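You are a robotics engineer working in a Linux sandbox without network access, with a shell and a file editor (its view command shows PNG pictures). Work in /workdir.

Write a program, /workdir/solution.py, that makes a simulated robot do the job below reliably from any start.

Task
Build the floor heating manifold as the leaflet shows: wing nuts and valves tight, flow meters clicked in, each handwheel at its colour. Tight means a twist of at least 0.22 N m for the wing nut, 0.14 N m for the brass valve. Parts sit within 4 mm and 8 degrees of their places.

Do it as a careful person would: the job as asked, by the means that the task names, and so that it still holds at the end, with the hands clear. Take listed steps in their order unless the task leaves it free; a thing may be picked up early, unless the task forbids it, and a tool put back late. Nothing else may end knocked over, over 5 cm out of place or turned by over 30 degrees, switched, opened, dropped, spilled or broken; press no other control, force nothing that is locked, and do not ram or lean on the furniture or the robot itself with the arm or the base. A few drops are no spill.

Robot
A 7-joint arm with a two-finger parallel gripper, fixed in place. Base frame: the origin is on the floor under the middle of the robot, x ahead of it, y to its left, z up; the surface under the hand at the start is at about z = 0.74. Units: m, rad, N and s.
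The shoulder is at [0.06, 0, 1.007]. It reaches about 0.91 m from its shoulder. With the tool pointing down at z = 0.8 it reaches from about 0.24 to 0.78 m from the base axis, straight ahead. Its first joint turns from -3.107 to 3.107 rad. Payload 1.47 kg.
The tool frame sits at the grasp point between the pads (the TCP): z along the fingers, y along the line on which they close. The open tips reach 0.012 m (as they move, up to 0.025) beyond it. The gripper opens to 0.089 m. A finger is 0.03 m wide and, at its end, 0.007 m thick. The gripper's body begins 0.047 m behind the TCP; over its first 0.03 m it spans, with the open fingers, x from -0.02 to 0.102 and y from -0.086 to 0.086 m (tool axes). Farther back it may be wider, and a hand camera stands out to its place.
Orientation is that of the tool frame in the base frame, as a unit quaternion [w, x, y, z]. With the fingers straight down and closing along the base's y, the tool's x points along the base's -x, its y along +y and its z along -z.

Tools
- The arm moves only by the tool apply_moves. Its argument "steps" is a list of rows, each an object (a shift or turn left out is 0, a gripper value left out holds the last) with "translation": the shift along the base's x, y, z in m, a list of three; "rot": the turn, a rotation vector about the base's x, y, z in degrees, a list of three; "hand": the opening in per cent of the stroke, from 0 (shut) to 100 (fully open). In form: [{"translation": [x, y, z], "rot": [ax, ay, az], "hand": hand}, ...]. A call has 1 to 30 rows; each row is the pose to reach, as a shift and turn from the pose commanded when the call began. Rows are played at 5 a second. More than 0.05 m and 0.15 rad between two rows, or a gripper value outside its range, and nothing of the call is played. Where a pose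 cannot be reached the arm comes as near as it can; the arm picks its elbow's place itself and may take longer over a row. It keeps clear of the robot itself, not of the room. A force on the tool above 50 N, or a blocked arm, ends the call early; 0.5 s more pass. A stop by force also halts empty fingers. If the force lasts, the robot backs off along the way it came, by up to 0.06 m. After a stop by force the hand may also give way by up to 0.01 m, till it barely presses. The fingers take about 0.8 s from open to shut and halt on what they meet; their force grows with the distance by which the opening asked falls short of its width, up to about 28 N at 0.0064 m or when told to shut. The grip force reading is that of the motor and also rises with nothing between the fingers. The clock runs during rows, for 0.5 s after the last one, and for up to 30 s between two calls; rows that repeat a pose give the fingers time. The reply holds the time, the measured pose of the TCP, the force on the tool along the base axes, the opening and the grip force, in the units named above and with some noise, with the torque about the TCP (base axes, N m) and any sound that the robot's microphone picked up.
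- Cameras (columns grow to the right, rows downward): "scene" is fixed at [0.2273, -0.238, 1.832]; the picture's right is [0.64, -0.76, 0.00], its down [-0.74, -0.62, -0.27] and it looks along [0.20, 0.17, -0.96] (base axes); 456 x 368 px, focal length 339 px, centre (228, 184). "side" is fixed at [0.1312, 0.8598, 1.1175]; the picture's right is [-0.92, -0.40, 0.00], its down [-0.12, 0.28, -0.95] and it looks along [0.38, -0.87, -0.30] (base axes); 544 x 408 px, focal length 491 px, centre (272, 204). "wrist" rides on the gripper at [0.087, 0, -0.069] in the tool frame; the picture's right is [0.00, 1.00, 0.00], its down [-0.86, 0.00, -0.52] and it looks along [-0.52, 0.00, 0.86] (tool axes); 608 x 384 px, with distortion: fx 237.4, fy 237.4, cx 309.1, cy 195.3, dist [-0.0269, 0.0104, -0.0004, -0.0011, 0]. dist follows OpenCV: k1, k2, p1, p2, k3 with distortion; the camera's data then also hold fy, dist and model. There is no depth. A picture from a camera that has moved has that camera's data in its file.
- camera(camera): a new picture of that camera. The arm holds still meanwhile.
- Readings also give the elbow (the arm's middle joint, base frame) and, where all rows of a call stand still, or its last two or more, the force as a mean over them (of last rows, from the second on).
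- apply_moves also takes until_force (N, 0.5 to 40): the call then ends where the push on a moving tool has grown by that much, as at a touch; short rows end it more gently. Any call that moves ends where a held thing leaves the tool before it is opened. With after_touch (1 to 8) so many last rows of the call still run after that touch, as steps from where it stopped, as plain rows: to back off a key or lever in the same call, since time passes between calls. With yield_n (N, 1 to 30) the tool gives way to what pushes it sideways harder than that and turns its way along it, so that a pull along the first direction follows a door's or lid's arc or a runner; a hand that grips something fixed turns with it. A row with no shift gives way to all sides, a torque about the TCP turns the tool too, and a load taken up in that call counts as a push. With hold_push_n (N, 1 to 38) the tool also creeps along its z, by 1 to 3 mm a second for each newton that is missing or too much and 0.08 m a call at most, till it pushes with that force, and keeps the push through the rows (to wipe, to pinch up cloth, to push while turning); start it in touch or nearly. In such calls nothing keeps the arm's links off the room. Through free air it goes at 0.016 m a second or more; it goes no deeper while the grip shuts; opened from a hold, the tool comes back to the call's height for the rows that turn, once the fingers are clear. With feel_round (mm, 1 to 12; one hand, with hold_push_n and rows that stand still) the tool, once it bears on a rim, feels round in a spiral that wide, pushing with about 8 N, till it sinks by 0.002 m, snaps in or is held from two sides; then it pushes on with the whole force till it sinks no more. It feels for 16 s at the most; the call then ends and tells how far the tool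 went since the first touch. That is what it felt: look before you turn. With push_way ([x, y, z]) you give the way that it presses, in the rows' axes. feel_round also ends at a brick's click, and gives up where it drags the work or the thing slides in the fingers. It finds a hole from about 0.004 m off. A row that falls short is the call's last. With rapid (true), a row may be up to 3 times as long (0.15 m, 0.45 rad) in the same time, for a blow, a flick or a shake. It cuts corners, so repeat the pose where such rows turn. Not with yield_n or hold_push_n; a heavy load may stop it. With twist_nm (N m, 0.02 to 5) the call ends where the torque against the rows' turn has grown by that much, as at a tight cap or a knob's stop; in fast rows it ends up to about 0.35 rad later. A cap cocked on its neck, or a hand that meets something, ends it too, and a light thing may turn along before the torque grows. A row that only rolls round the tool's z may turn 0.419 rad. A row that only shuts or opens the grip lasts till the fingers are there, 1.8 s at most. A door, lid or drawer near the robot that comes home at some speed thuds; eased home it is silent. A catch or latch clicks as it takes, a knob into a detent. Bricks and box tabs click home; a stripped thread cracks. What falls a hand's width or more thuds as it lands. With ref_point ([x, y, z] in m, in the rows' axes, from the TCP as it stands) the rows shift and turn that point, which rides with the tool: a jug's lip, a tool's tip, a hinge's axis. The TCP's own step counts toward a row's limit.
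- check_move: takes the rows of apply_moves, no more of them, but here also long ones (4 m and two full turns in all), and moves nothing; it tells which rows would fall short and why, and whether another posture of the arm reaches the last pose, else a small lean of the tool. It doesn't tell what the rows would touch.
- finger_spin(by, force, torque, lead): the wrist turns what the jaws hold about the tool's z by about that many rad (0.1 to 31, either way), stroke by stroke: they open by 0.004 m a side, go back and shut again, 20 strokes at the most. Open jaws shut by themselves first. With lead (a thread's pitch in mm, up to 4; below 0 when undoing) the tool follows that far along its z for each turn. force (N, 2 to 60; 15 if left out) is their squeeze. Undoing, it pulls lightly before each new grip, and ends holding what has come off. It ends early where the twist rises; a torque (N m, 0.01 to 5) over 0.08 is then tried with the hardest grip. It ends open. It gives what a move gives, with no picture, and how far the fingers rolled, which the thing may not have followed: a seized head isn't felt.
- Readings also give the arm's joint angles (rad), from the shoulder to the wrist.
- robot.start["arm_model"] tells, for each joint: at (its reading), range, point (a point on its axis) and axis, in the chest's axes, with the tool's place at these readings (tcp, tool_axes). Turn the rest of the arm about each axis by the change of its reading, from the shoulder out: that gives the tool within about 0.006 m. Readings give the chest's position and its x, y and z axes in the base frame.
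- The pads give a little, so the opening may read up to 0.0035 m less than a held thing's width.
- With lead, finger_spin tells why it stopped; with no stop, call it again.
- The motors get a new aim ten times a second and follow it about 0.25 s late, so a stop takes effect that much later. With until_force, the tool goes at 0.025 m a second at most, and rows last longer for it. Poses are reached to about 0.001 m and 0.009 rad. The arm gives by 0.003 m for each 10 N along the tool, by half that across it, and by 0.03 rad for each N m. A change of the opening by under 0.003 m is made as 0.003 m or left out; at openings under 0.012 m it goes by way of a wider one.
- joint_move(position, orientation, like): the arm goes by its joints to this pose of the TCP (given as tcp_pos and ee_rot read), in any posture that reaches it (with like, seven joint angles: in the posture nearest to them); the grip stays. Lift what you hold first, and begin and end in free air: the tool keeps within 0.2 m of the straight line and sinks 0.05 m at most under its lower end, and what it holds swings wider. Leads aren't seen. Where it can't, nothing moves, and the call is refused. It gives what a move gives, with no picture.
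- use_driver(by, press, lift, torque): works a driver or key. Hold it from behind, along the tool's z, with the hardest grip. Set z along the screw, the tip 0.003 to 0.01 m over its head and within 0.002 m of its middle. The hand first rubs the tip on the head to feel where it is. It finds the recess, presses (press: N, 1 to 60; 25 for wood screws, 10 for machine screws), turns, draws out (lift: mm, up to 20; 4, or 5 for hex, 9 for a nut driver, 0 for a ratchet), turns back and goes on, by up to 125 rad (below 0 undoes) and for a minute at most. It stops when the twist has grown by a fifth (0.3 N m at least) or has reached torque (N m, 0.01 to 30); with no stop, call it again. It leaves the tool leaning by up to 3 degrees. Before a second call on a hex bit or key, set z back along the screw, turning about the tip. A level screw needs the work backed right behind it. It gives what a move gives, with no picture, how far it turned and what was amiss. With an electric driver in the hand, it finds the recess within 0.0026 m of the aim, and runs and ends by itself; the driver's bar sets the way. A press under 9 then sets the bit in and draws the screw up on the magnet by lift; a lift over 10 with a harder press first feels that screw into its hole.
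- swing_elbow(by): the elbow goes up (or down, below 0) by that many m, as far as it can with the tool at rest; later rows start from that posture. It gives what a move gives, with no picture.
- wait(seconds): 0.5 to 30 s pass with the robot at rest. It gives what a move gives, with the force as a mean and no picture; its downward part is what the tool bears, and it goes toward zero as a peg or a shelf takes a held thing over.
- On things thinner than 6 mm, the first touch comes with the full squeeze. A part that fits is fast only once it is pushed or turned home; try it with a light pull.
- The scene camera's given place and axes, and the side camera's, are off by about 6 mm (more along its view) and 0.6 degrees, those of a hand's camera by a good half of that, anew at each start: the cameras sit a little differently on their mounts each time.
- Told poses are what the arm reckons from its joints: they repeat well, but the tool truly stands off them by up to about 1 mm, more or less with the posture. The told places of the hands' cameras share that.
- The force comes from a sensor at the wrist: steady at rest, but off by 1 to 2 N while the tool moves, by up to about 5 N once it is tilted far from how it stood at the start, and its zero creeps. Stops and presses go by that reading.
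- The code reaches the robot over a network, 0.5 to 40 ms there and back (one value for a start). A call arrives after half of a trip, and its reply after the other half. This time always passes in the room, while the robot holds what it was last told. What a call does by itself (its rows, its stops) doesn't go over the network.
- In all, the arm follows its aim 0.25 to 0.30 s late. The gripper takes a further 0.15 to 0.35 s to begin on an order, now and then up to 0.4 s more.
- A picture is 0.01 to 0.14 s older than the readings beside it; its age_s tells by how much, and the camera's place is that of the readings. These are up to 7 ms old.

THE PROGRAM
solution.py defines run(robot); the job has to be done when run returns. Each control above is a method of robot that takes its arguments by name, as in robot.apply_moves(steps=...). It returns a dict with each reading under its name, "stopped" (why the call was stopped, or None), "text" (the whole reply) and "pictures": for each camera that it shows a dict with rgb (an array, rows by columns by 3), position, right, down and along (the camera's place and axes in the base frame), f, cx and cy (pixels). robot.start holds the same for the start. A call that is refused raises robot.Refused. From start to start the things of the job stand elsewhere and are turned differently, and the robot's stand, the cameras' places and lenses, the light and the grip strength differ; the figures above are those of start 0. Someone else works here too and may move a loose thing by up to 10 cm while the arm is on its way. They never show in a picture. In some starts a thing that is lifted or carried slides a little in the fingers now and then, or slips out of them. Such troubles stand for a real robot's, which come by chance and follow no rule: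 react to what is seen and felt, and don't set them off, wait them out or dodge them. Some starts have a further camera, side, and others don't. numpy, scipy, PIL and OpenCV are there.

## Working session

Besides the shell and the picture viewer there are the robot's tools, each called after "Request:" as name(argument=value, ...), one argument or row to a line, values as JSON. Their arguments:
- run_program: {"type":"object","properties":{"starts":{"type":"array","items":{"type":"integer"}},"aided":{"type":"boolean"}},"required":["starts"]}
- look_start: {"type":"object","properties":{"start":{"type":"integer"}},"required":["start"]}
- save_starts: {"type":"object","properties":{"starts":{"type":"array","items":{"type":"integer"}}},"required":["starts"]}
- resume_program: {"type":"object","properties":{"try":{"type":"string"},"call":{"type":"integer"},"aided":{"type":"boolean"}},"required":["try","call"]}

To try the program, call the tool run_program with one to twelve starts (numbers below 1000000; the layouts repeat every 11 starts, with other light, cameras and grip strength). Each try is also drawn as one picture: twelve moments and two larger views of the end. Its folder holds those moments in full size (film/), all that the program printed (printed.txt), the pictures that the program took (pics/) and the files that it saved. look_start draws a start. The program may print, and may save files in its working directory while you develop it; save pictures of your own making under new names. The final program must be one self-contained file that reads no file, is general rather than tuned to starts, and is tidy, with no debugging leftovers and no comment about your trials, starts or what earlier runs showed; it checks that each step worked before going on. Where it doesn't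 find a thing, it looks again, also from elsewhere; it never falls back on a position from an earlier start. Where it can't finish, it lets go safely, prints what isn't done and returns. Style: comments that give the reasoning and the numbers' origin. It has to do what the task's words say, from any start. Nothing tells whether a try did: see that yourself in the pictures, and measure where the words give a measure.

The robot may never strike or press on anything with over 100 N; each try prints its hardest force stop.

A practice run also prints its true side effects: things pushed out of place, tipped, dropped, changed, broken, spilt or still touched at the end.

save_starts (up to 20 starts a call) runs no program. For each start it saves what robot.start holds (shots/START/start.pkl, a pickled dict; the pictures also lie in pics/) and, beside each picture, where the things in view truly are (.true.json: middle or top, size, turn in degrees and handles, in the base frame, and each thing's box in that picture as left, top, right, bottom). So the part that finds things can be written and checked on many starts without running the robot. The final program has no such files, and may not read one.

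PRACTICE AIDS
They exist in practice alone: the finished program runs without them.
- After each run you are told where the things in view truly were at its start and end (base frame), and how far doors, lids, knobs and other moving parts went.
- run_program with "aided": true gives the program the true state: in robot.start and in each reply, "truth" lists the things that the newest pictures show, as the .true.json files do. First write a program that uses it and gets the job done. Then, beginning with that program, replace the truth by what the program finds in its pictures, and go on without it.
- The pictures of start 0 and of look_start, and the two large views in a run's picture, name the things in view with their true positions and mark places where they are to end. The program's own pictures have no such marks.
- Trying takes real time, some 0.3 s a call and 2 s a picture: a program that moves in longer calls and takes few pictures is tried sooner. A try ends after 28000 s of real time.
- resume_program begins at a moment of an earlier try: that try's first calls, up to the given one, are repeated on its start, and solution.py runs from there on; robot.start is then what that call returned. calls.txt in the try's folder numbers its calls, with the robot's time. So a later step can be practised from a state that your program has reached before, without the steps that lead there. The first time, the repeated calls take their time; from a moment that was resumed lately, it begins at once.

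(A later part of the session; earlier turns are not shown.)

Request:
run_program(
  starts=[184,185,186,187,188,189,190,191,192,193,194,195],
)

```text
start 184: the program ran to its end; ended at 1449 s after 914 calls; force stops 0; side effects: none; picture: runs/036_start184/film.png
truly, at the start (base frame, m): blue return bar middle [0.167, 0.536, 0.762], turned 56.0 degrees; red supply bar middle [0.125, 0.723, 0.762], turned 54.0 degrees; clamp strap middle [0.182, 0.328, 0.747], turned -110.0 degrees; clamp strap middle [0.302, 0.2, 0.747], turned -121.0 degrees; yellow handwheel middle [0.607, 0.09, 0.751], turned 66.0 degrees; green handwheel middle [0.445, 0.169, 0.751], turned -51.0 degrees; orange handwheel middle [0.611, -0.011, 0.751], turned -11.0 degrees; purple handwheel middle [0.51, 0.083, 0.751], turned 18.0 degrees; wing nut middle [0.402, 0.134, 0.748], turned 109.0 degrees; wing nut middle [0.44, 0.041, 0.748], turned -90.0 degrees; brass valve middle [0.492, 0.223, 0.751], turned 144.0 degrees; flow meter middle [0.61, 0.312, 0.758], turned 35.0 degrees; brass valve middle [0.543, 0.165, 0.751], turned 23.0 degrees; flow meter middle [0.61, 0.252, 0.777], turned -45.0 degrees; brass valve middle [0.606, 0.172, 0.768], turned -45.0 degrees; flow meter middle [0.693, 0.286, 0.752], turned -96.0 degrees
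truly, at the end (base frame, m): blue return bar middle [0.296, 0.366, 0.794], turned -45.0 degrees; red supply bar middle [0.37, 0.44, 0.794], turned -45.0 degrees; clamp strap middle [0.431, 0.311, 0.807], turned 135.0 degrees; clamp strap middle [0.255, 0.489, 0.807], turned -45.0 degrees; yellow handwheel middle [0.252, 0.417, 0.847], turned 115.0 degrees; green handwheel middle [0.288, 0.382, 0.847], turned -12.0 degrees; orange handwheel middle [0.323, 0.347, 0.847], turned 38.0 degrees; purple handwheel middle [0.358, 0.311, 0.847], turned 43.0 degrees; wing nut middle [0.255, 0.488, 0.825], turned 79.0 degrees; wing nut middle [0.431, 0.311, 0.825], turned -100.0 degrees; brass valve middle [0.323, 0.346, 0.829], turned -79.0 degrees; flow meter middle [0.361, 0.455, 0.839], turned -42.0 degrees; brass valve middle [0.358, 0.311, 0.829], turned -61.0 degrees; flow meter middle [0.326, 0.491, 0.839], turned -17.0 degrees; brass valve middle [0.252, 0.417, 0.829], turned 126.0 degrees; flow meter middle [0.432, 0.385, 0.839], turned -75.0 degrees
The manifold is complete.

start 185: the program ran to its end; ended at 1446 s after 925 calls; force stops 0; side effects: none; picture: runs/036_start185/film.png
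truly, at the start (base frame, m): blue return bar middle [0.097, 0.666, 0.762], turned 41.0 degrees; red supply bar middle [0.058, 0.809, 0.762], turned -119.0 degrees; clamp strap middle [0.124, 0.441, 0.747], turned 52.0 degrees; clamp strap middle [0.268, 0.3, 0.747], turned 37.0 degrees; yellow handwheel middle [0.48, 0.179, 0.751], turned -67.0 degrees; green handwheel middle [0.403, 0.322, 0.751], turned -157.0 degrees; orange handwheel middle [0.575, 0.162, 0.751], turned 102.0 degrees; purple handwheel middle [0.385, 0.258, 0.751], turned -54.0 degrees; wing nut middle [0.348, 0.204, 0.748], turned -11.0 degrees; wing nut middle [0.403, 0.175, 0.748], turned -151.0 degrees; brass valve middle [0.467, 0.31, 0.751], turned -31.0 degrees; flow meter middle [0.496, 0.551, 0.752], turned 175.0 degrees; brass valve middle [0.532, 0.316, 0.768], turned -45.0 degrees; flow meter middle [0.632, 0.421, 0.752], turned -150.0 degrees; brass valve middle [0.513, 0.264, 0.751], turned 45.0 degrees; flow meter middle [0.613, 0.32, 0.777], turned -45.0 degrees
truly, at the end (base frame, m): blue return bar middle [0.261, 0.471, 0.794], turned -45.0 degrees; red supply bar middle [0.336, 0.544, 0.794], turned -45.0 degrees; clamp strap middle [0.22, 0.594, 0.807], turned -45.0 degrees; clamp strap middle [0.397, 0.417, 0.807], turned -45.0 degrees; yellow handwheel middle [0.217, 0.522, 0.847], turned -11.0 degrees; green handwheel middle [0.253, 0.487, 0.847], turned -36.0 degrees; orange handwheel middle [0.288, 0.452, 0.847], turned 162.0 degrees; purple handwheel middle [0.324, 0.416, 0.847], turned -19.0 degrees; wing nut middle [0.219, 0.594, 0.825], turned -23.0 degrees; wing nut middle [0.396, 0.417, 0.825], turned -48.0 degrees; brass valve middle [0.288, 0.451, 0.829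], turned -7.0 degrees; flow meter middle [0.398, 0.489, 0.839], turned -26.0 degrees; brass valve middle [0.217, 0.522, 0.829], turned 108.0 degrees; flow meter middle [0.362, 0.524, 0.839], turned -36.0 degrees; brass valve middle [0.323, 0.416, 0.829], turned 89.0 degrees; flow meter middle [0.292, 0.595, 0.839], turned -15.0 degrees
meter: stopped in row 3: the held thing left the tool; the commanded pose is now the measured one; looking again
The manifold is complete.

start 186: the program ran to its end; ended at 1511 s after 943 calls; force stops 0; side effects: none; picture: runs/036_start186/film.png
truly, at the start (base frame, m): blue return bar middle [0.17, 0.548, 0.762], turned -143.0 degrees; red supply bar middle [0.061, 0.702, 0.762], turned 22.0 degrees; clamp strap middle [0.169, 0.343, 0.747], turned -153.0 degrees; clamp strap middle [0.303, 0.174, 0.747], turned 15.0 degrees; yellow handwheel middle [0.498, 0.046, 0.751], turned -119.0 degrees; green handwheel middle [0.434, 0.221, 0.751], turned -141.0 degrees; orange handwheel middle [0.591, -0.045, 0.751], turned -119.0 degrees; purple handwheel middle [0.516, 0.158, 0.751], turned -35.0 degrees; wing nut middle [0.474, 0.109, 0.748], turned -38.0 degrees; wing nut middle [0.406, 0.081, 0.748], turned -27.0 degrees; brass valve middle [0.525, 0.245, 0.768], turned -43.0 degrees; flow meter middle [0.561, 0.403, 0.752], turned -88.0 degrees; brass valve middle [0.564, 0.208, 0.768], turned -43.0 degrees; flow meter middle [0.655, 0.265, 0.752], turned 7.0 degrees; brass valve middle [0.603, 0.171, 0.768], turned -43.0 degrees; flow meter middle [0.762, 0.253, 0.752], turned 109.0 degrees
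truly, at the end (base frame, m): blue return bar middle [0.296, 0.366, 0.794], turned -45.0 degrees; red supply bar middle [0.37, 0.44, 0.794], turned -45.0 degrees; clamp strap middle [0.254, 0.488, 0.807], turned 135.0 degrees; clamp strap middle [0.431, 0.312, 0.807], turned -45.0 degrees; yellow handwheel middle [0.252, 0.417, 0.847], turned -46.0 degrees; green handwheel middle [0.288, 0.381, 0.847], turned -43.0 degrees; orange handwheel middle [0.323, 0.346, 0.847], turned -58.0 degrees; purple handwheel middle [0.359, 0.311, 0.847], turned 7.0 degrees; wing nut middle [0.431, 0.311, 0.825], turned 102.0 degrees; wing nut middle [0.255, 0.488, 0.825], turned 108.0 degrees; brass valve middle [0.252, 0.417, 0.829], turned 128.0 degrees; flow meter middle [0.326, 0.491, 0.839], turned -50.0 degrees; brass valve middle [0.323, 0.346, 0.829], turned 94.0 degrees; flow meter middle [0.362, 0.455, 0.839], turned -75.0 degrees; brass valve middle [0.288, 0.381, 0.829], turned 116.0 degrees; flow meter middle [0.432, 0.384, 0.839], turned -86.0 degrees
The manifold is complete.

start 187: the program ran to its end; ended at 1554 s after 963 calls; force stops 1, the hardest at 50 N; side effects: none; picture: runs/036_start187/film.png
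truly, at the start (base frame, m): blue return bar middle [0.506, 0.29, 0.762], turned 3.0 degrees; red supply bar middle [0.475, 0.394, 0.762], turned -7.0 degrees; clamp strap middle [0.284, 0.1, 0.747], turned -15.0 degrees; clamp strap middle [0.265, -0.299, 0.747], turned -165.0 degrees; yellow handwheel middle [0.432, -0.374, 0.751], turned -159.0 degrees; green handwheel middle [0.344, -0.171, 0.751], turned -70.0 degrees; orange handwheel middle [0.364, -0.453, 0.751], turned -133.0 degrees; purple handwheel middle [0.418, -0.239, 0.751], turned 17.0 degrees; wing nut middle [0.331, -0.078, 0.748], turned -165.0 degrees; wing nut middle [0.347, -0.299, 0.748], turned -7.0 degrees; brass valve middle [0.462, -0.194, 0.751], turned 147.0 degrees; flow meter middle [0.641, -0.147, 0.752], turned -41.0 degrees; brass valve middle [0.5, -0.257, 0.768], turned -90.0 degrees; flow meter middle [0.56, -0.257, 0.777], turned -90.0 degrees; brass valve middle [0.5, -0.311, 0.768], turned -90.0 degrees; flow meter middle [0.74, -0.225, 0.752], turned -7.0 degrees
truly, at the end (base frame, m): blue return bar middle [0.419, 0.049, 0.794], turned -90.0 degrees; red supply bar middle [0.522, 0.049, 0.794], turned -90.0 degrees; clamp strap middle [0.476, -0.085, 0.807], turned -90.0 degrees; clamp strap middle [0.476, 0.165, 0.807], turned -90.0 degrees; yellow handwheel middle [0.424, 0.115, 0.847], turned -97.0 degrees; green handwheel middle [0.424, 0.066, 0.847], turned -31.0 degrees; orange handwheel middle [0.423, 0.016, 0.847], turned -90.0 degrees; purple handwheel middle [0.424, -0.035, 0.847], turned 49.0 degrees; wing nut middle [0.475, -0.085, 0.825], turned 79.0 degrees; wing nut middle [0.475, 0.165, 0.825], turned 95.0 degrees; brass valve middle [0.424,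 -0.034, 0.829], turned -21.0 degrees; flow meter middle [0.527, 0.016, 0.839], turned 100.0 degrees; brass valve middle [0.424, 0.066, 0.829], turned 27.0 degrees; flow meter middle [0.527, 0.116, 0.839], turned -41.0 degrees; brass valve middle [0.423, 0.116, 0.829], turned -7.0 degrees; flow meter middle [0.527, -0.034, 0.839], turned 52.0 degrees
The manifold is complete.

start 188: the program ran to its end; ended at 1552 s after 959 calls; force stops 0; side effects: none; picture: runs/036_start188/film.png
truly, at the start (base frame, m): blue return bar middle [0.17, 0.593, 0.762], turned 51.0 degrees; red supply bar middle [0.031, 0.766, 0.762], turned -143.0 degrees; clamp strap middle [0.125, 0.365, 0.747], turned 82.0 degrees; clamp strap middle [0.287, 0.224, 0.747], turned 27.0 degrees; yellow handwheel middle [0.447, 0.09, 0.751], turned 125.0 degrees; green handwheel middle [0.374, 0.234, 0.751], turned -154.0 degrees; orange handwheel middle [0.556, 0.116, 0.751], turned 76.0 degrees; purple handwheel middle [0.409, 0.147, 0.751], turned -20.0 degrees; wing nut middle [0.357, 0.098, 0.748], turned -109.0 degrees; wing nut middle [0.398, 0.056, 0.748], turned 141.0 degrees; brass valve middle [0.42, 0.275, 0.751], turned 103.0 degrees; flow meter middle [0.499, 0.472, 0.752], turned 4.0 degrees; brass valve middle [0.532, 0.245, 0.768], turned -45.0 degrees; flow meter middle [0.663, 0.317, 0.752], turned -12.0 degrees; brass valve middle [0.571, 0.207, 0.768], turned -45.0 degrees; flow meter middle [0.613, 0.25, 0.777], turned -45.0 degrees
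truly, at the end (base frame, m): blue return bar middle [0.262, 0.4, 0.794], turned -45.0 degrees; red supply bar middle [0.335, 0.474, 0.794], turned -45.0 degrees; clamp strap middle [0.396, 0.346, 0.807], turned 135.0 degrees; clamp strap middle [0.22, 0.523, 0.807], turned -45.0 degrees; yellow handwheel middle [0.218, 0.451, 0.847], turned -174.0 degrees; green handwheel middle [0.254, 0.416, 0.847], turned 40.0 degrees; orange handwheel middle [0.289, 0.38, 0.847], turned 118.0 degrees; purple handwheel middle [0.324, 0.345, 0.847], turned 1.0 degrees; wing nut middle [0.396, 0.346, 0.825], turned -54.0 degrees; wing nut middle [0.219, 0.523, 0.825], turned -22.0 degrees; brass valve middle [0.324, 0.345, 0.829], turned -65.0 degrees; flow meter middle [0.327, 0.49, 0.839], turned -44.0 degrees; brass valve middle [0.253, 0.415, 0.829], turned 107.0 degrees; flow meter middle [0.362, 0.454, 0.839], turned -26.0 degrees; brass valve middle [0.218, 0.451, 0.829], turned 135.0 degrees; flow meter middle [0.292, 0.525, 0.839], turned -13.0 degrees
valve: it is not in the fingers as it should be; looking again
valve: stopped in row 4: the held thing left the tool; the commanded pose is now the measured one; looking again
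The manifold is complete.

start 189: the program ran to its end; ended at 1921 s after 1167 calls; force stops 0; side effects: none; picture: runs/036_start189/film.png
truly, at the start (base frame, m): blue return bar middle [0.212, 0.673, 0.762], turned 45.0 degrees; red supply bar middle [0.044, 0.735, 0.762], turned 36.0 degrees; clamp strap middle [0.173, 0.357, 0.747], turned 48.0 degrees; clamp strap middle [0.331, 0.252, 0.747], turned -154.0 degrees; yellow handwheel middle [0.573, 0.092, 0.751], turned -65.0 degrees; green handwheel middle [0.474, 0.232, 0.751], turned -43.0 degrees; orange handwheel middle [0.665, 0.063, 0.751], turned 60.0 degrees; purple handwheel middle [0.46, 0.112, 0.751], turned 22.0 degrees; wing nut middle [0.437, 0.177, 0.748], turned -156.0 degrees; wing nut middle [0.518, 0.057, 0.748], turned 55.0 degrees; brass valve middle [0.471, 0.266, 0.754], turned 93.0 degrees; flow meter middle [0.544, 0.491, 0.752], turned 106.0 degrees; brass valve middle [0.603, 0.245, 0.768], turned -45.0 degrees; flow meter middle [0.658, 0.343, 0.752], turned -46.0 degrees; brass valve middle [0.602, 0.173, 0.751], turned 28.0 degrees; flow meter middle [0.711, 0.272, 0.759], turned 44.0 degrees
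truly, at the end (base frame, m): blue return bar middle [0.332, 0.4, 0.794], turned -45.0 degrees; red supply bar middle [0.405, 0.475, 0.794], turned -45.0 degrees; clamp strap middle [0.291, 0.524, 0.807], turned -45.0 degrees; clamp strap middle [0.467, 0.347, 0.807], turned 135.0 degrees; yellow handwheel middle [0.289, 0.451, 0.847], turned -27.0 degrees; green handwheel middle [0.324, 0.415, 0.847], turned 16.0 degrees; orange handwheel middle [0.359, 0.38, 0.847], turned 106.0 degrees; purple handwheel middle [0.395, 0.345, 0.847], turned 61.0 degrees; wing nut middle [0.467, 0.346, 0.825], turned -58.0 degrees; wing nut middle [0.29, 0.523, 0.825], turned -54.0 degrees; brass valve middle [0.395, 0.345, 0.829], turned 175.0 degrees; flow meter middle [0.396, 0.49, 0.839], turned -47.0 degrees; brass valve middle [0.289, 0.451, 0.829], turned 115.0 degrees; flow meter middle [0.431, 0.455, 0.839], turned -74.0 degrees; brass valve middle [0.324, 0.415, 0.829], turned -65.0 degrees; flow meter middle [0.361, 0.526, 0.839], turned -60.0 degrees
red bar: the spot is not free; looking again
meter: the arm falls short; looking again
valve: stopped in row 5: the held thing left the tool; the commanded pose is now the measured one; looking again
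The manifold is complete.

start 190: the program ran to its end; ended at 1631 s after 948 calls; force stops 1, the hardest at 50 N; side effects: none; picture: runs/036_start190/film.png
truly, at the start (base frame, m): blue return bar middle [0.176, 0.527, 0.762], turned 35.0 degrees; red supply bar middle [0.157, 0.682, 0.762], turned 42.0 degrees; clamp strap middle [0.191, 0.331, 0.747], turned 58.0 degrees; clamp strap middle [0.308, 0.187, 0.747], turned 75.0 degrees; yellow handwheel middle [0.618, 0.046, 0.751], turned -69.0 degrees; green handwheel middle [0.48, 0.132, 0.751], turned -33.0 degrees; orange handwheel middle [0.715, -0.011, 0.751], turned 133.0 degrees; purple handwheel middle [0.529, 0.054, 0.751], turned 16.0 degrees; wing nut middle [0.422, 0.086, 0.748], turned 147.0 degrees; wing nut middle [0.484, -0.003, 0.748], turned -179.0 degrees; brass valve middle [0.545, 0.171, 0.751], turned -142.0 degrees; flow meter middle [0.583, 0.283, 0.752], turned 162.0 degrees; brass valve middle [0.603, 0.175, 0.768], turned -45.0 degrees; flow meter middle [0.742, 0.275, 0.752], turned 150.0 degrees; brass valve middle [0.641, 0.136, 0.768], turned -45.0 degrees; flow meter middle [0.684, 0.179, 0.777], turned -45.0 degrees
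truly, at the end (base frame, m): blue return bar middle [0.332, 0.33, 0.794], turned -45.0 degrees; red supply bar middle [0.406, 0.403, 0.794], turned -45.0 degrees; clamp strap middle [0.467, 0.276, 0.807], turned -45.0 degrees; clamp strap middle [0.291, 0.453, 0.807], turned 135.0 degrees; yellow handwheel middle [0.289, 0.381, 0.847], turned -21.0 degrees; green handwheel middle [0.324, 0.345, 0.847], turned 16.0 degrees; orange handwheel middle [0.359, 0.311, 0.847], turned 175.0 degrees; purple handwheel middle [0.395, 0.275, 0.847], turned 40.0 degrees; wing nut middle [0.29, 0.453, 0.825], turned -37.0 degrees; wing nut middle [0.467, 0.276, 0.825], turned -68.0 degrees; brass valve middle [0.394, 0.275, 0.829], turned -86.0 degrees; flow meter middle [0.468, 0.348, 0.839], turned -27.0 degrees; brass valve middle [0.288, 0.381, 0.829], turned 40.0 degrees; flow meter middle [0.398, 0.419, 0.839], turned -45.0 degrees; brass valve middle [0.359, 0.31, 0.829], turned 72.0 degrees; flow meter middle [0.362, 0.454, 0.839], turned 5.0 degrees
valve: it is not where it was; looking again
The manifold is complete.

start 191: the program ran to its end; ended at 1645 s after 992 calls; force stops 1, the hardest at 50 N; side effects: none; picture: runs/036_start191/film.png
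truly, at the start (base frame, m): blue return bar middle [0.261, 0.505, 0.762], turned 38.0 degrees; red supply bar middle [0.185, 0.618, 0.762], turned -125.0 degrees; clamp strap middle [0.186, 0.295, 0.747], turned 53.0 degrees; clamp strap middle [0.321, 0.159, 0.747], turned -118.0 degrees; yellow handwheel middle [0.55, 0.024, 0.751], turned -50.0 degrees; green handwheel middle [0.493, 0.14, 0.751], turned 89.0 degrees; orange handwheel middle [0.58, -0.072, 0.751], turned 15.0 degrees; purple handwheel middle [0.532, 0.078, 0.751], turned -47.0 degrees; wing nut middle [0.485, 0.036, 0.748], turned 59.0 degrees; wing nut middle [0.529, -0.035, 0.748], turned 76.0 degrees; brass valve middle [0.573, 0.154, 0.751], turned 47.0 degrees; flow meter middle [0.619, 0.361, 0.752], turned 153.0 degrees; brass valve middle [0.636, 0.09, 0.751], turned -154.0 degrees; flow meter middle [0.681, 0.182, 0.777], turned -45.0 degrees; brass valve middle [0.664, 0.048, 0.751], turned 2.0 degrees; flow meter middle [0.719, 0.144, 0.777], turned -45.0 degrees
truly, at the end (base frame, m): blue return bar middle [0.367, 0.295, 0.794], turned -45.0 degrees; red supply bar middle [0.44, 0.369, 0.794], turned -45.0 degrees; clamp strap middle [0.501, 0.24, 0.807], turned -45.0 degrees; clamp strap middle [0.326, 0.418, 0.807], turned -45.0 degrees; yellow handwheel middle [0.323, 0.346, 0.847], turned 9.0 degrees; green handwheel middle [0.358, 0.311, 0.847], turned -94.0 degrees; orange handwheel middle [0.394, 0.276, 0.847], turned 58.0 degrees; purple handwheel middle [0.429, 0.241, 0.847], turned -28.0 degrees; wing nut middle [0.502, 0.24, 0.825], turned -105.0 degrees; wing nut middle [0.325, 0.417, 0.825], turned 142.0 degrees; brass valve middle [0.358, 0.311, 0.829],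 turned -5.0 degrees; flow meter middle [0.467, 0.349, 0.839], turned -75.0 degrees; brass valve middle [0.429, 0.24, 0.829], turned 35.0 degrees; flow meter middle [0.432, 0.384, 0.839], turned -19.0 degrees; brass valve middle [0.394, 0.276, 0.829], turned -25.0 degrees; flow meter middle [0.397, 0.42, 0.839], turned -15.0 degrees
The manifold is complete.

start 192: the program ran to its end; ended at 1832 s after 1130 calls; force stops 0; side effects: none; picture: runs/036_start192/film.png
truly, at the start (base frame, m): blue return bar middle [0.285, 0.652, 0.762], turned 44.0 degrees; red supply bar middle [0.275, 0.801, 0.762], turned -126.0 degrees; clamp strap middle [0.221, 0.485, 0.747], turned -42.0 degrees; clamp strap middle [0.436, 0.224, 0.747], turned 39.0 degrees; yellow handwheel middle [0.586, 0.118, 0.751], turned -39.0 degrees; green handwheel middle [0.572, 0.191, 0.751], turned 149.0 degrees; orange handwheel middle [0.66, -0.01, 0.751], turned 15.0 degrees; purple handwheel middle [0.627, 0.16, 0.751], turned -150.0 degrees; wing nut middle [0.538, 0.138, 0.748], turned 34.0 degrees; wing nut middle [0.536, 0.049, 0.748], turned 88.0 degrees; brass valve middle [0.606, 0.237, 0.751], turned 44.0 degrees; flow meter middle [0.667, 0.364, 0.752], turned -175.0 degrees; brass valve middle [0.674, 0.245, 0.768], turned -45.0 degrees; flow meter middle [0.716, 0.288, 0.777], turned -45.0 degrees; brass valve middle [0.698, 0.137, 0.751], turned 51.0 degrees; flow meter middle [0.754, 0.25, 0.777], turned -45.0 degrees
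truly, at the end (base frame, m): blue return bar middle [0.404, 0.4, 0.794], turned -45.0 degrees; red supply bar middle [0.477, 0.474, 0.794], turned -45.0 degrees; clamp strap middle [0.538, 0.347, 0.807], turned -45.0 degrees; clamp strap middle [0.361, 0.522, 0.807], turned 135.0 degrees; yellow handwheel middle [0.359, 0.451, 0.847], turned -3.0 degrees; green handwheel middle [0.395, 0.415, 0.847], turned -172.0 degrees; orange handwheel middle [0.431, 0.38, 0.847], turned 70.0 degrees; purple handwheel middle [0.466, 0.345, 0.847], turned -125.0 degrees; wing nut middle [0.361, 0.523, 0.825], turned -60.0 degrees; wing nut middle [0.537, 0.346, 0.825], turned -71.0 degrees; brass valve middle [0.431, 0.38, 0.829], turned -150.0 degrees; flow meter middle [0.539, 0.419, 0.839], turned 175.0 degrees; brass valve middle [0.36, 0.45, 0.829], turned 111.0 degrees; flow meter middle [0.433, 0.525, 0.839], turned -16.0 degrees; brass valve middle [0.395, 0.415, 0.829], turned -65.0 degrees; flow meter middle [0.468, 0.49, 0.839], turned 84.0 degrees
nut: it is not where it was; looking again
nut: it is not in the fingers as it should be; looking again
nut: it is not where it was; looking again
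nut: it is not in the fingers as it should be; looking again
meter: stopped in row 2: the arm was blocked (arm near the robot's body); the commanded pose is now the measured one; looking again
The manifold is complete.

start 193: the program ran to its end; ended at 1688 s after 1045 calls; force stops 1, the hardest at 50 N; side effects: none; picture: runs/036_start193/film.png
truly, at the start (base frame, m): blue return bar middle [0.229, 0.619, 0.762], turned 44.0 degrees; red supply bar middle [0.083, 0.652, 0.762], turned 44.0 degrees; clamp strap middle [0.163, 0.371, 0.747], turned -157.0 degrees; clamp strap middle [0.338, 0.21, 0.747], turned -143.0 degrees; yellow handwheel middle [0.516, -0.012, 0.751], turned 92.0 degrees; green handwheel middle [0.438, 0.141, 0.751], turned -75.0 degrees; orange handwheel middle [0.558, 0.068, 0.751], turned -142.0 degrees; purple handwheel middle [0.532, 0.156, 0.751], turned -59.0 degrees; wing nut middle [0.333, 0.108, 0.748], turned -170.0 degrees; wing nut middle [0.464, 0.065, 0.748], turned 91.0 degrees; brass valve middle [0.497, 0.194, 0.751], turned 135.0 degrees; flow meter middle [0.555, 0.417, 0.752], turned -113.0 degrees; brass valve middle [0.603, 0.175, 0.768], turned -45.0 degrees; flow meter middle [0.646, 0.217, 0.777], turned -45.0 degrees; brass valve middle [0.602, 0.106, 0.751], turned 171.0 degrees; flow meter middle [0.646, 0.301, 0.752], turned -124.0 degrees
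truly, at the end (base frame, m): blue return bar middle [0.332, 0.331, 0.794], turned -45.0 degrees; red supply bar middle [0.405, 0.405, 0.794], turned -45.0 degrees; clamp strap middle [0.29, 0.453, 0.807], turned 135.0 degrees; clamp strap middle [0.467, 0.277, 0.807], turned -45.0 degrees; yellow handwheel middle [0.287, 0.382, 0.847], turned 158.0 degrees; green handwheel middle [0.323, 0.346, 0.847], turned 9.0 degrees; orange handwheel middle [0.358, 0.311, 0.847], turned -118.0 degrees; purple handwheel middle [0.394, 0.276, 0.847], turned -40.0 degrees; wing nut middle [0.467, 0.276, 0.825], turned -87.0 degrees; wing nut middle [0.29, 0.453, 0.825], turned 93.0 degrees; brass valve middle [0.323, 0.347, 0.829], turned -21.0 degrees; flow meter middle [0.396, 0.421, 0.839], turned -26.0 degrees; brass valve middle [0.288, 0.382, 0.829], turned 119.0 degrees; flow meter middle [0.361, 0.456, 0.839], turned 4.0 degrees; brass valve middle [0.394, 0.276, 0.829], turned -25.0 degrees; flow meter middle [0.431, 0.385, 0.839], turned -18.0 degrees
valve: stopped in row 4: the force on the tool changed by as much as was asked; the commanded pose now lies on the row's line, as far along as the tool got; looking again
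valve: stopped in row 4: the force on the tool changed by as much as was asked; the commanded pose now lies on the row's line, as far along as the tool got; looking again
valve: stopped in row 4: the force on the tool changed by as much as was asked; the commanded pose now lies on the row's line, as far along as the tool got; looking again
valve: stopped in row 4: the force on the tool changed by as much as was asked; the commanded pose now lies on the row's line, as far along as the tool got; looking again
The manifold is complete.

start 194: the program ran to its end; ended at 1564 s after 977 calls; force stops 1, the hardest at 50 N; side effects: none; picture: runs/036_start194/film.png
truly, at the start (base frame, m): blue return bar middle [0.135, 0.572, 0.762], turned 45.0 degrees; red supply bar middle [0.056, 0.636, 0.762], turned -133.0 degrees; clamp strap middle [0.114, 0.342, 0.747], turned -144.0 degrees; clamp strap middle [0.328, 0.218, 0.747], turned -129.0 degrees; yellow handwheel middle [0.511, 0.065, 0.751], turned -164.0 degrees; green handwheel middle [0.441, 0.219, 0.751], turned -6.0 degrees; orange handwheel middle [0.564, -0.038, 0.751], turned -5.0 degrees; purple handwheel middle [0.425, 0.145, 0.751], turned 88.0 degrees; wing nut middle [0.413, 0.061, 0.748], turned -145.0 degrees; wing nut middle [0.517, 0.001, 0.748], turned -130.0 degrees; brass valve middle [0.474, 0.265, 0.752], turned -45.0 degrees; flow meter middle [0.614, 0.36, 0.752], turned -122.0 degrees; brass valve middle [0.568, 0.21, 0.768], turned -45.0 degrees; flow meter middle [0.7, 0.356, 0.752], turned -127.0 degrees; brass valve middle [0.606, 0.172, 0.768], turned -45.0 degrees; flow meter middle [0.693, 0.272, 0.752], turned -63.0 degrees
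truly, at the end (base frame, m): blue return bar middle [0.298, 0.364, 0.794], turned -45.0 degrees; red supply bar middle [0.371, 0.438, 0.794], turned -45.0 degrees; clamp strap middle [0.255, 0.489, 0.807], turned 135.0 degrees; clamp strap middle [0.432, 0.311, 0.807], turned -45.0 degrees; yellow handwheel middle [0.254, 0.416, 0.847], turned -115.0 degrees; green handwheel middle [0.29, 0.38, 0.847], turned 93.0 degrees; orange handwheel middle [0.325, 0.345, 0.847], turned 59.0 degrees; purple handwheel middle [0.36, 0.309, 0.847], turned 112.0 degrees; wing nut middle [0.255, 0.488, 0.825], turned -96.0 degrees; wing nut middle [0.431, 0.311, 0.825], turned -62.0 degrees; brass valve middle [0.36, 0.309, 0.829], turned -5.0 degrees; flow meter middle [0.398, 0.418, 0.839], turned -35.0 degrees; brass valve middle [0.289, 0.38, 0.829], turned 95.0 degrees; flow meter middle [0.363, 0.453, 0.839], turned -34.0 degrees; brass valve middle [0.254, 0.415, 0.829], turned 99.0 degrees; flow meter middle [0.433, 0.383, 0.839], turned -26.0 degrees
The manifold is complete.

start 195: the program ran to its end; ended at 1554 s after 946 calls; force stops 1, the hardest at 50 N; side effects: none; picture: runs/036_start195/film.png
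truly, at the start (base frame, m): blue return bar middle [0.167, 0.536, 0.762], turned 56.0 degrees; red supply bar middle [0.125, 0.723, 0.762], turned 54.0 degrees; clamp strap middle [0.182, 0.328, 0.747], turned -110.0 degrees; clamp strap middle [0.302, 0.2, 0.747], turned -121.0 degrees; yellow handwheel middle [0.607, 0.09, 0.751], turned 66.0 degrees; green handwheel middle [0.445, 0.169, 0.751], turned -51.0 degrees; orange handwheel middle [0.611, -0.011, 0.751], turned -11.0 degrees; purple handwheel middle [0.51, 0.083, 0.751], turned 18.0 degrees; wing nut middle [0.402, 0.134, 0.748], turned 109.0 degrees; wing nut middle [0.44, 0.041, 0.748], turned -90.0 degrees; brass valve middle [0.492, 0.223, 0.751], turned 144.0 degrees; flow meter middle [0.61, 0.312, 0.758], turned 35.0 degrees; brass valve middle [0.543, 0.165, 0.751], turned 23.0 degrees; flow meter middle [0.61, 0.252, 0.777], turned -45.0 degrees; brass valve middle [0.606, 0.172, 0.768], turned -45.0 degrees; flow meter middle [0.693, 0.286, 0.752], turned -96.0 degrees
truly, at the end (base frame, m): blue return bar middle [0.297, 0.366, 0.794], turned -45.0 degrees; red supply bar middle [0.389, 0.435, 0.794], turned 135.0 degrees; clamp strap middle [0.432, 0.312, 0.807], turned -45.0 degrees; clamp strap middle [0.255, 0.489, 0.807], turned -45.0 degrees; yellow handwheel middle [0.253, 0.417, 0.847], turned 130.0 degrees; green handwheel middle [0.288, 0.381, 0.847], turned -33.0 degrees; orange handwheel middle [0.324, 0.346, 0.847], turned 48.0 degrees; purple handwheel middle [0.359, 0.311, 0.847], turned 58.0 degrees; wing nut middle [0.255, 0.488, 0.825], turned 167.0 degrees; wing nut middle [0.431, 0.311, 0.825], turned -156.0 degrees; brass valve middle [0.324, 0.346, 0.829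], turned -65.0 degrees; flow meter middle [0.362, 0.454, 0.839], turned -42.0 degrees; brass valve middle [0.359, 0.31, 0.829], turned -65.0 degrees; flow meter middle [0.327, 0.49, 0.839], turned -13.0 degrees; brass valve middle [0.253, 0.417, 0.829], turned 135.0 degrees; flow meter middle [0.433, 0.384, 0.839], turned -75.0 degrees
The manifold is complete.
```

```bash
cd /workdir; ls runs/036_start195/pics | grep png | head -24 | tr '\n' ' '; grep -n '^def is_bottom_up' -A28 sol_plain.py; grep -n '^def bar' -A22 sol_plain.py; grep -n '^def scan' -A16 sol_plain.py
```

```text
000_scene.png 000_side.png 000_wrist.png 002_wrist.png 004_wrist.png 007_wrist.png 009_wrist.png 011_wrist.png 014_wrist.png 016_wrist.png 019_wrist.png 021_wrist.png 023_wrist.png 026_wrist.png 028_wrist.png 033_wrist.png 040_wrist.png 053_wrist.png 060_wrist.png 064_wrist.png 079_wrist.png 085_wrist.png 090_wrist.png 104_wrist.png 614:def is_bottom_up(thing, view):
615-    """A wheel or a bar has the same outline either way up, so its upper face has to tell."""
616-    if family(thing.kind) == "wheel":  # its bore is a tenth as bright as its face
617-        face = thing.middle + np.array([[(x, y, 11) for x in range(-9, 10)] for y in range(-9, 10)]) * MM
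618-        light = cv2.blur(view.sample(view.rgb, face).max(2), (3, 3))
619-        return light[5:14, 5:14].min() < 0.4 * np.median(light)
620-    # Along a bar's ports the brightness ripples by 7 to 25 per cent, along its plain underside by 1.
621-    face = thing.pose(np.array([[(x, y, 0) for x in range(-95, 96)] for y in range(-8, 9, 2)]) * MM) + Z * 21 * MM
622-    light = np.log(view.sample(view.rgb, face).mean(2) + 10)
623-    ripple = np.abs(light - cv2.blur(light, (13, 1))).ravel()[view.shows(face.reshape(-1, 3))]
624-    return ripple.mean() < 0.035 if len(ripple) > 400 else not thing.upright
625-
626-
627-def on_table(shift, angle):
628-    """The freedom of a thing that rests on the table."""
629-    return np.array([np.r_[0, 0, 0, X * shift], np.r_[0, 0, 0, Y * shift], np.r_[Z * angle, 0, 0, 0]])
630-
631-
632-# ---------------------------------------------------------------- finding things
633-
634-def lying(angle, roll=0):
635-    return turn(X * angle * DEG) @ turn(Z * roll * DEG)
636-
637-
638-# The ways in which each kind can rest on a flat top, and after how many degrees its look from above repeats.
639-RESTS = {
640-    "meter": [(lying(99), 360), (np.eye(3), 0)],
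641-    "valve": [(lying(90), 360), (np.eye(3), 60)],
642-    "nut": [(lying(90), 360), (np.eye(3), 180)],
365:def bar_shape(band):
366-    """Origin in the tube's middle; the inlet is at -x and the outlets point to -y, as when it is built in."""
367-    cuts = (-138, -108, -95, 95, 108, 138)
368-    pieces = [(box(cuts[i:i + 2], (-17, 17), (-17, 17)), band if i % 2 else STEEL) for i in range(5)]
369-    pieces += [(rod(45, ends, 0, sides=6), BRASS) for ends in ((-152, -138), (138, 152))]
370-    pieces += [(rod(24, (-168, -152), 0), BRASS)]
371-    pieces += [(rod(24, (17, 25.5), 2, (x, 0)), STEEL) for x in STATIONS]
372-    pieces += [(rod(14, (-33, -17), 1, (x, 0), 12), BRASS) for x in STATIONS]
373-    return Shape(pieces, 4)
374-
375-
376-def board_shape():
377-    pieces = [(box((-175, 175), (-115, 95), (0, BOARD_TOP)), WOOD)]
378-    for x in STUDS:
379-        pieces += [(box((x - 11, x + 11), (-79, 79), (BOARD_TOP, 34)), STEEL)]
380-        pieces += [(rod(8, (34, STUD_TOP), 2, (x, 0)), STEEL)]
381-        pieces += [(box((x - 11, x + 11), (y - 3, y + 3), (34, 44)), STEEL) for y in (-75, -29, 29, 75)]
382-    return Shape(pieces, 6)
383-
384-
385-def nut_shape():
386-    wing = ((7, 3), (12, 3), (21, 12), (20.5, 19), (18, 21), (11, 19.5), (7, 11))
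387-    wings = [np.array([(side * x, y, z) for x, z in wing for y in (-1.5, 1.5)]) for side in (-1, 1)]
604:def scan(thing, views, others, way, reach):
605-    """Tries the thing every 10 mm along a way, and moves it to the best place that no other takes. Returns the gain."""
606-    steps = sorted(range(-int(reach / 0.01), int(reach / 0.01) + 1), key=abs)
607-    rivals = [Thing(thing.kind, thing.pose.shifted(way * 0.01 * step)) for step in steps]
608-    rivals[1:] = [rival for rival in rivals[1:] if all(norm(rival.middle - t.middle) > 18 * MM for t in others)]
609-    scores = [fit(rival, views, others, np.r_[0, 0, 0, way * 3 * MM][None], 2, 30)[0] for rival in rivals]
610-    thing.pose = rivals[np.argmax(scores)].pose
611-    return max(scores) - scores[0]
612-
613-
614-def is_bottom_up(thing, view):
615-    """A wheel or a bar has the same outline either way up, so its upper face has to tell."""
616-    if family(thing.kind) == "wheel":  # its bore is a tenth as bright as its face
617-        face = thing.middle + np.array([[(x, y, 11) for x in range(-9, 10)] for y in range(-9, 10)]) * MM
618-        light = cv2.blur(view.sample(view.rgb, face).max(2), (3, 3))
619-        return light[5:14, 5:14].min() < 0.4 * np.median(light)
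620-    # Along a bar's ports the brightness ripples by 7 to 25 per cent, along its plain underside by 1.
```

View /workdir/runs/036_start195/film.png

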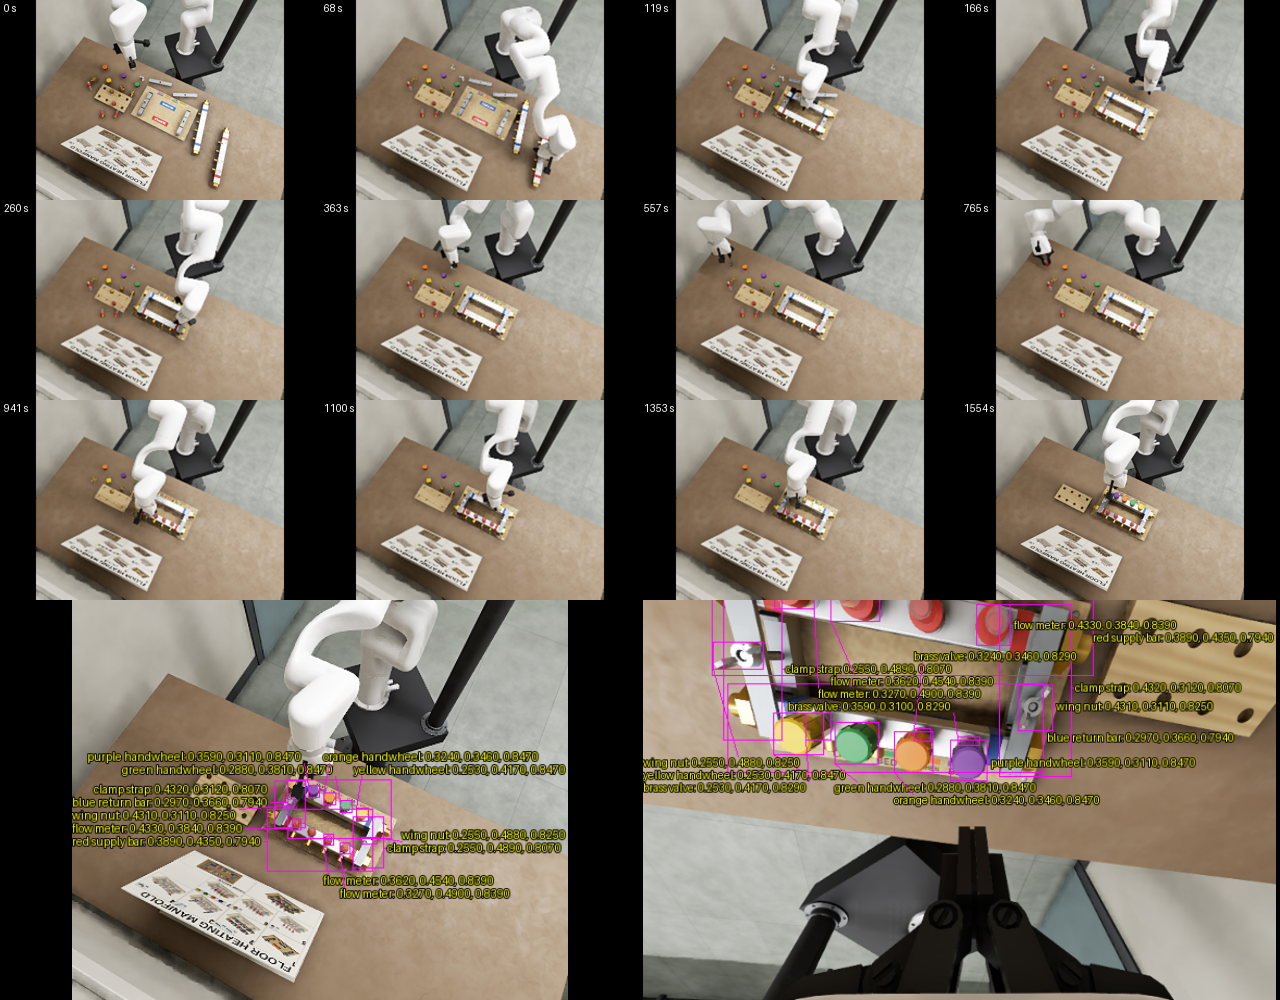

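```bash
cd /workdir && python3 -c "
import cv2,numpy as np
I=[cv2.imread('runs/036_start195/pics/%03d_wrist.png'%n) for n in (16,28,40,53)]
cv2.imwrite('v/a.png',np.vstack([np.hstack(I[:2]),np.hstack(I[2:])]))"; sed -n '/^def read_picture/,/^def fit/p' sol_plain.py; sed -n '/^class Thing/,/^def read_picture/p' sol_plain.py | head -60; cat runs/036_start195/pics/028_wrist.json | head -c 600
```

```text
def read_picture(view, table_colour):
    """Gives the view its maps: how much each pixel looks like each material, and its edges by direction."""
    smooth = cv2.GaussianBlur(view.rgb, (0, 0), 0.7)
    colour = log_colour(smooth)
    a, b = np.moveaxis(colour[..., :2] - table_colour, -1, 0)
    light = colour[..., 2] - np.median(colour[:len(colour) * 3 // 5, :, 2])
    hue, distance = np.arctan2(b, a) / DEG, np.hypot(a, b)
    looks = np.zeros((12,) + a.shape, np.float32)
    for material, (direction, spread, least) in HUES.items():
        looks[material] = ramp(2 - 2 * np.abs(wrap(hue - direction, 360)) / spread) * ramp(1.2 * (distance / least - 1))
    looks[[STEEL, PAPER, GLASS]] *= ramp(colour[..., 2] * 2 - 7.6)  # the black fingers have no colour either
    looks[[STEEL, PAPER]] *= ramp(5 - 10 * distance)
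    looks[BRASS] = np.maximum(looks[BRASS], 0.6 * ramp(4 * (light - 0.7)))  # a gleam on brass is white
    looks[YELLOW] *= 0.5 + 0.5 * ramp(3 * (distance + 0.8 * light - 0.7))  # brass that strong in colour is dark
    looks[WOOD] = ramp(-14 * (a + 0.6 * b + 0.04)) * ramp(4 - 8 * distance)
    looks[TABLE] = ramp(3 - 30 * distance)
    view.looks = looks

    # The edge maps are 1 on an edge's crest however strong it is, and hold twice its normal's angle.
    gx, gy = (cv2.Sobel(np.log(smooth + 25), cv2.CV_32F, *order, scale=1 / 8) for order in ((1, 0), (0, 1)))
    xx, yy, xy = (gx * gx).sum(2), (gy * gy).sum(2), (gx * gy).sum(2)
    crest = cv2.dilate(xx + yy, np.ones((3, 3), np.uint8)) + 0.004
    view.ridges = np.dstack([(xx - yy) / crest, 2 * xy / crest])
    return view


class Sighting:
    """What a view should show of a thing at about its pose: its faces, its edges and a rim of background."""

    def __init__(self, view, thing, others=(), most=260):
        self.view, shape, pose = view, thing.shape, thing.pose
        eye = pose.inv()(view.camera.p)

        def towards_eye(points):
            return (eye - points) / norm(eye - points, axis=1)[:, None]

        def thin(chosen, limit):
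            chosen = np.flatnonzero(chosen)
            kept = np.linspace(0, len(chosen) - 1, min(limit, len(chosen))).astype(int)
            return chosen[kept], max(1, len(chosen) / limit)

        points, normals, materials = shape.faces
        rays = towards_eye(points)
        facing = (normals * rays).sum(1)
        # Steel that mirrors the table has the table's colour.
        mirrors = (materials == STEEL) & ((2 * facing[:, None] * normals - rays) @ pose.R[2] < 0.1)
        k, share = thin((facing > 0.1) & ~mirrors, most)
        faces, face_materials, areas = points[k], materials[k], facing[k] * share * shape.spacing ** 2

        points, tangents, one, other, lengths, materials = shape.edges
        rays = towards_eye(points)
        front_one, front_other = (one * rays).sum(1) > 0, (other * rays).sum(1) > 0
        outline = front_one != front_other
        k, share = thin(outline | (front_one & front_other & ((one * other).sum(1) < 0.6)), most)
        outward = np.cross(tangents[k], rays[k])
        lengths = lengths[k] * share * norm(outward, axis=1) * np.where(outline[k], 1, 0.6)
        outward *= (np.sign((outward * (one + other)[k]).sum(1)) / (norm(outward, axis=1) + 1e-9))[:, None]
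        edges, tangents, outline = points[k], tangents[k], outline[k]
        rim = edges[outline] + outward[outline] * max(2.5 * MM, shape.spacing)

        points = np.vstack([faces, edges, rim])
        role = np.repeat([0, 1, 2], [len(faces), len(edges), len(rim)])
        seen = ~shape.hides(eye, np.where(role[:, None] == 2, 2 * points - eye, points))
        weight = np.r_[areas, lengths, lengths[outline]] * seen
        # A small piece of another material, like a band or a stem, tells more than its area.
        weight[role == 0] /= (np.bincount(face_materials, weight[role == 0], 12) + 2e-5)[face_materials] ** 0.65
        weight[role == 0] *= np.where(np.isin(face_materials, (RED, BLUE)), 2.5, 1)
        whole = np.array([weight[role == r].sum() for r in range(3)]) + 1e-12
        seen &= view.shows(pose(points), others)
        self.share = weight[seen & (role == 1)].sum() / whole[1]
        self.points, self.role, self.weight = pose(points[seen]), role[seen], (weight / whole[role])[seen]
        self.material = np.r_[face_materials, materials[k], materials[k][outline]][seen]
        on_edge = self.points[self.role == 1]
        along = view.project(on_edge + tangents[seen[role == 1]] @ pose.R.T * MM) - view.project(on_edge)
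        angle = 2 * np.arctan2(along[:, 0], -along[:, 1])
        self.normals = np.c_[np.cos(angle), np.sin(angle)]

    def scores(self, turns, shifts):
        """How well the picture agrees after each of these moves of the thing: about 1 at best, 0 for bare table."""
        if not len(self.points):
            return np.zeros(len(shifts))
        pixels = self.view.project(self.points @ turns.transpose(0, 2, 1) + shifts[:, None]).astype(np.float32)
        rows, columns = self.view.rgb.shape[:2]
        stacked = np.stack([pixels[..., 0], np.clip(pixels[..., 1], 0, rows - 1) + rows * self.material], -1)
        looks = cv2.remap(self.view.looks.reshape(-1, columns), stacked.astype(np.float32), None, cv2.INTER_LINEAR)
        score = looks @ (self.weight * np.array([0.6, 0, -0.4])[self.role])
        if len(self.normals):
            on_edges = np.ascontiguousarray(pixels[:, self.role == 1])
            ridges = cv2.remap(self.view.ridges, on_edges, None, cv2.INTER_LINEAR)
            score += 0.8 * (ridges * self.normals).sum(2) @ self.weight[self.role == 1]
        return score


def fit(thing, views, others, freedom, rounds=5, tries=60):
class Thing:
    """Something on the table: its kind, its pose, and whether it is still to be built in."""

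    def __init__(self, kind, pose, loose=True):
        self.kind, self.shape, self.pose, self.loose = kind, SHAPES[kind], pose, loose
        self.score = 0.0  # how well it matched the pictures when it was found

    @property
    def middle(self):
        return self.pose(self.shape.middle)

    @property
    def length(self):
        """The direction in which it is longest."""
        return self.pose.R[:, np.argmax(np.ptp(self.shape.corners, axis=0))]

    @property
    def is_long(self):
        return self.shape.is_long

    @property
    def upright(self):
        return self.pose.R[2, 2] > np.cos(20 * DEG)

    @property
    def merit(self):
        """From afar, a bar or a strap matches nearly as well the wrong way up, which is the less likely."""
        return self.score + 0.1 * (self.is_long and self.upright)


# ---------------------------------------------------------------- matching shapes to pictures

# Seen from the table's colour, each material lies along a ray in the plane of the two log colour ratios:
# its direction and spread in degrees, and the distance from which on a pixel counts as that material.
HUES = {STEEL: (128, 50, 0.12), PAPER: (128, 50, 0.12), GLASS: (95, 80, 0.09), BRASS: (-79, 22, 0.27),
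        RED: (-4, 34, 0.38), BLUE: (130, 28, 0.5), YELLOW: (-88, 15, 0.5), GREEN: (-160, 35, 0.35),
        ORANGE: (-57, 22, 0.45), PURPLE: (72, 28, 0.4)}


def ramp(x):
    return np.clip(x + 0.5, 0, 1)


def read_picture(view, table_colour):
{"position": [0.5416, 0.3818, 1.1005], "right": [0.6252, -0.7805, 0.0002], "down": [-0.7805, -0.6252, 0.0036], "along": [-0.0027, -0.0024, -1.0], "f": 237.4, "cx": 309.1, "cy": 195.3, "fy": 237.4, "dist": [-0.0269, 0.0104, -0.0004, -0.0011, 0], "model": "radial", "age_s": 0.093}
```

```bash
cd /workdir && md5sum solution.py && ls && wc -l src/*.py && ls runs | tail -20
```

```text
f61375bceaacb484444a0ac94579f5dc  solution.py
__pycache__
base.py
cal.pkl
cal0.py
cal1.py
dbg.py
dr.py
ed.py
geo.py
lg.py
ls.py
mk.sh
mont.py
pics
plan.py
rect.py
rs.py
runs
rv.py
rv2.py
shots
sol_plain.py
solution.py
src
src_bak_024
src_bak_028
src_bak_032
src_bak_033
src_bak_036
start0
t0.py
t1.py
t10.py
t11.py
t12.out
t12.py
t13.py
t14.py
t15.py
t16.py
t17.py
t2.py
t3.py
t4.py
t5.py
t6.py
t7.py
t8.py
t9.py
t_collect.py
v
x1.py
x10.py
x11.py
x12.py
x13.py
x14.py
x15.py
x16.py
x17.py
x18.py
x19.py
x2.py
x20.py
x21.py
x22.py
x23.py
x24.py
x25.py
x26.py
x27.py
x28.py
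x29.py
x3.py
x30.py
x31.py
x4.py
x5.py
x6.py
x7.py
x8.py
x9.py
z_debug.py
z_drop.py
z_flip.py
z_q1.py
z_q2.py
z_res.py
z_stage.py
   131 src/a_core.py
   150 src/b_view.py
   184 src/c_shapes.py
   164 src/d_match.py
   215 src/e_find.py
    95 src/f_arm.py
   299 src/g_bench.py
   271 src/h_plan.py
   340 src/i_job.py
  1849 total
033_start178
033_start179
033_start180
033_start181
033_start182
033_start183
034_start181
035_start181
036_start184
036_start185
036_start186
036_start187
036_start188
036_start189
036_start190
036_start191
036_start192
036_start193
036_start194
036_start195
```

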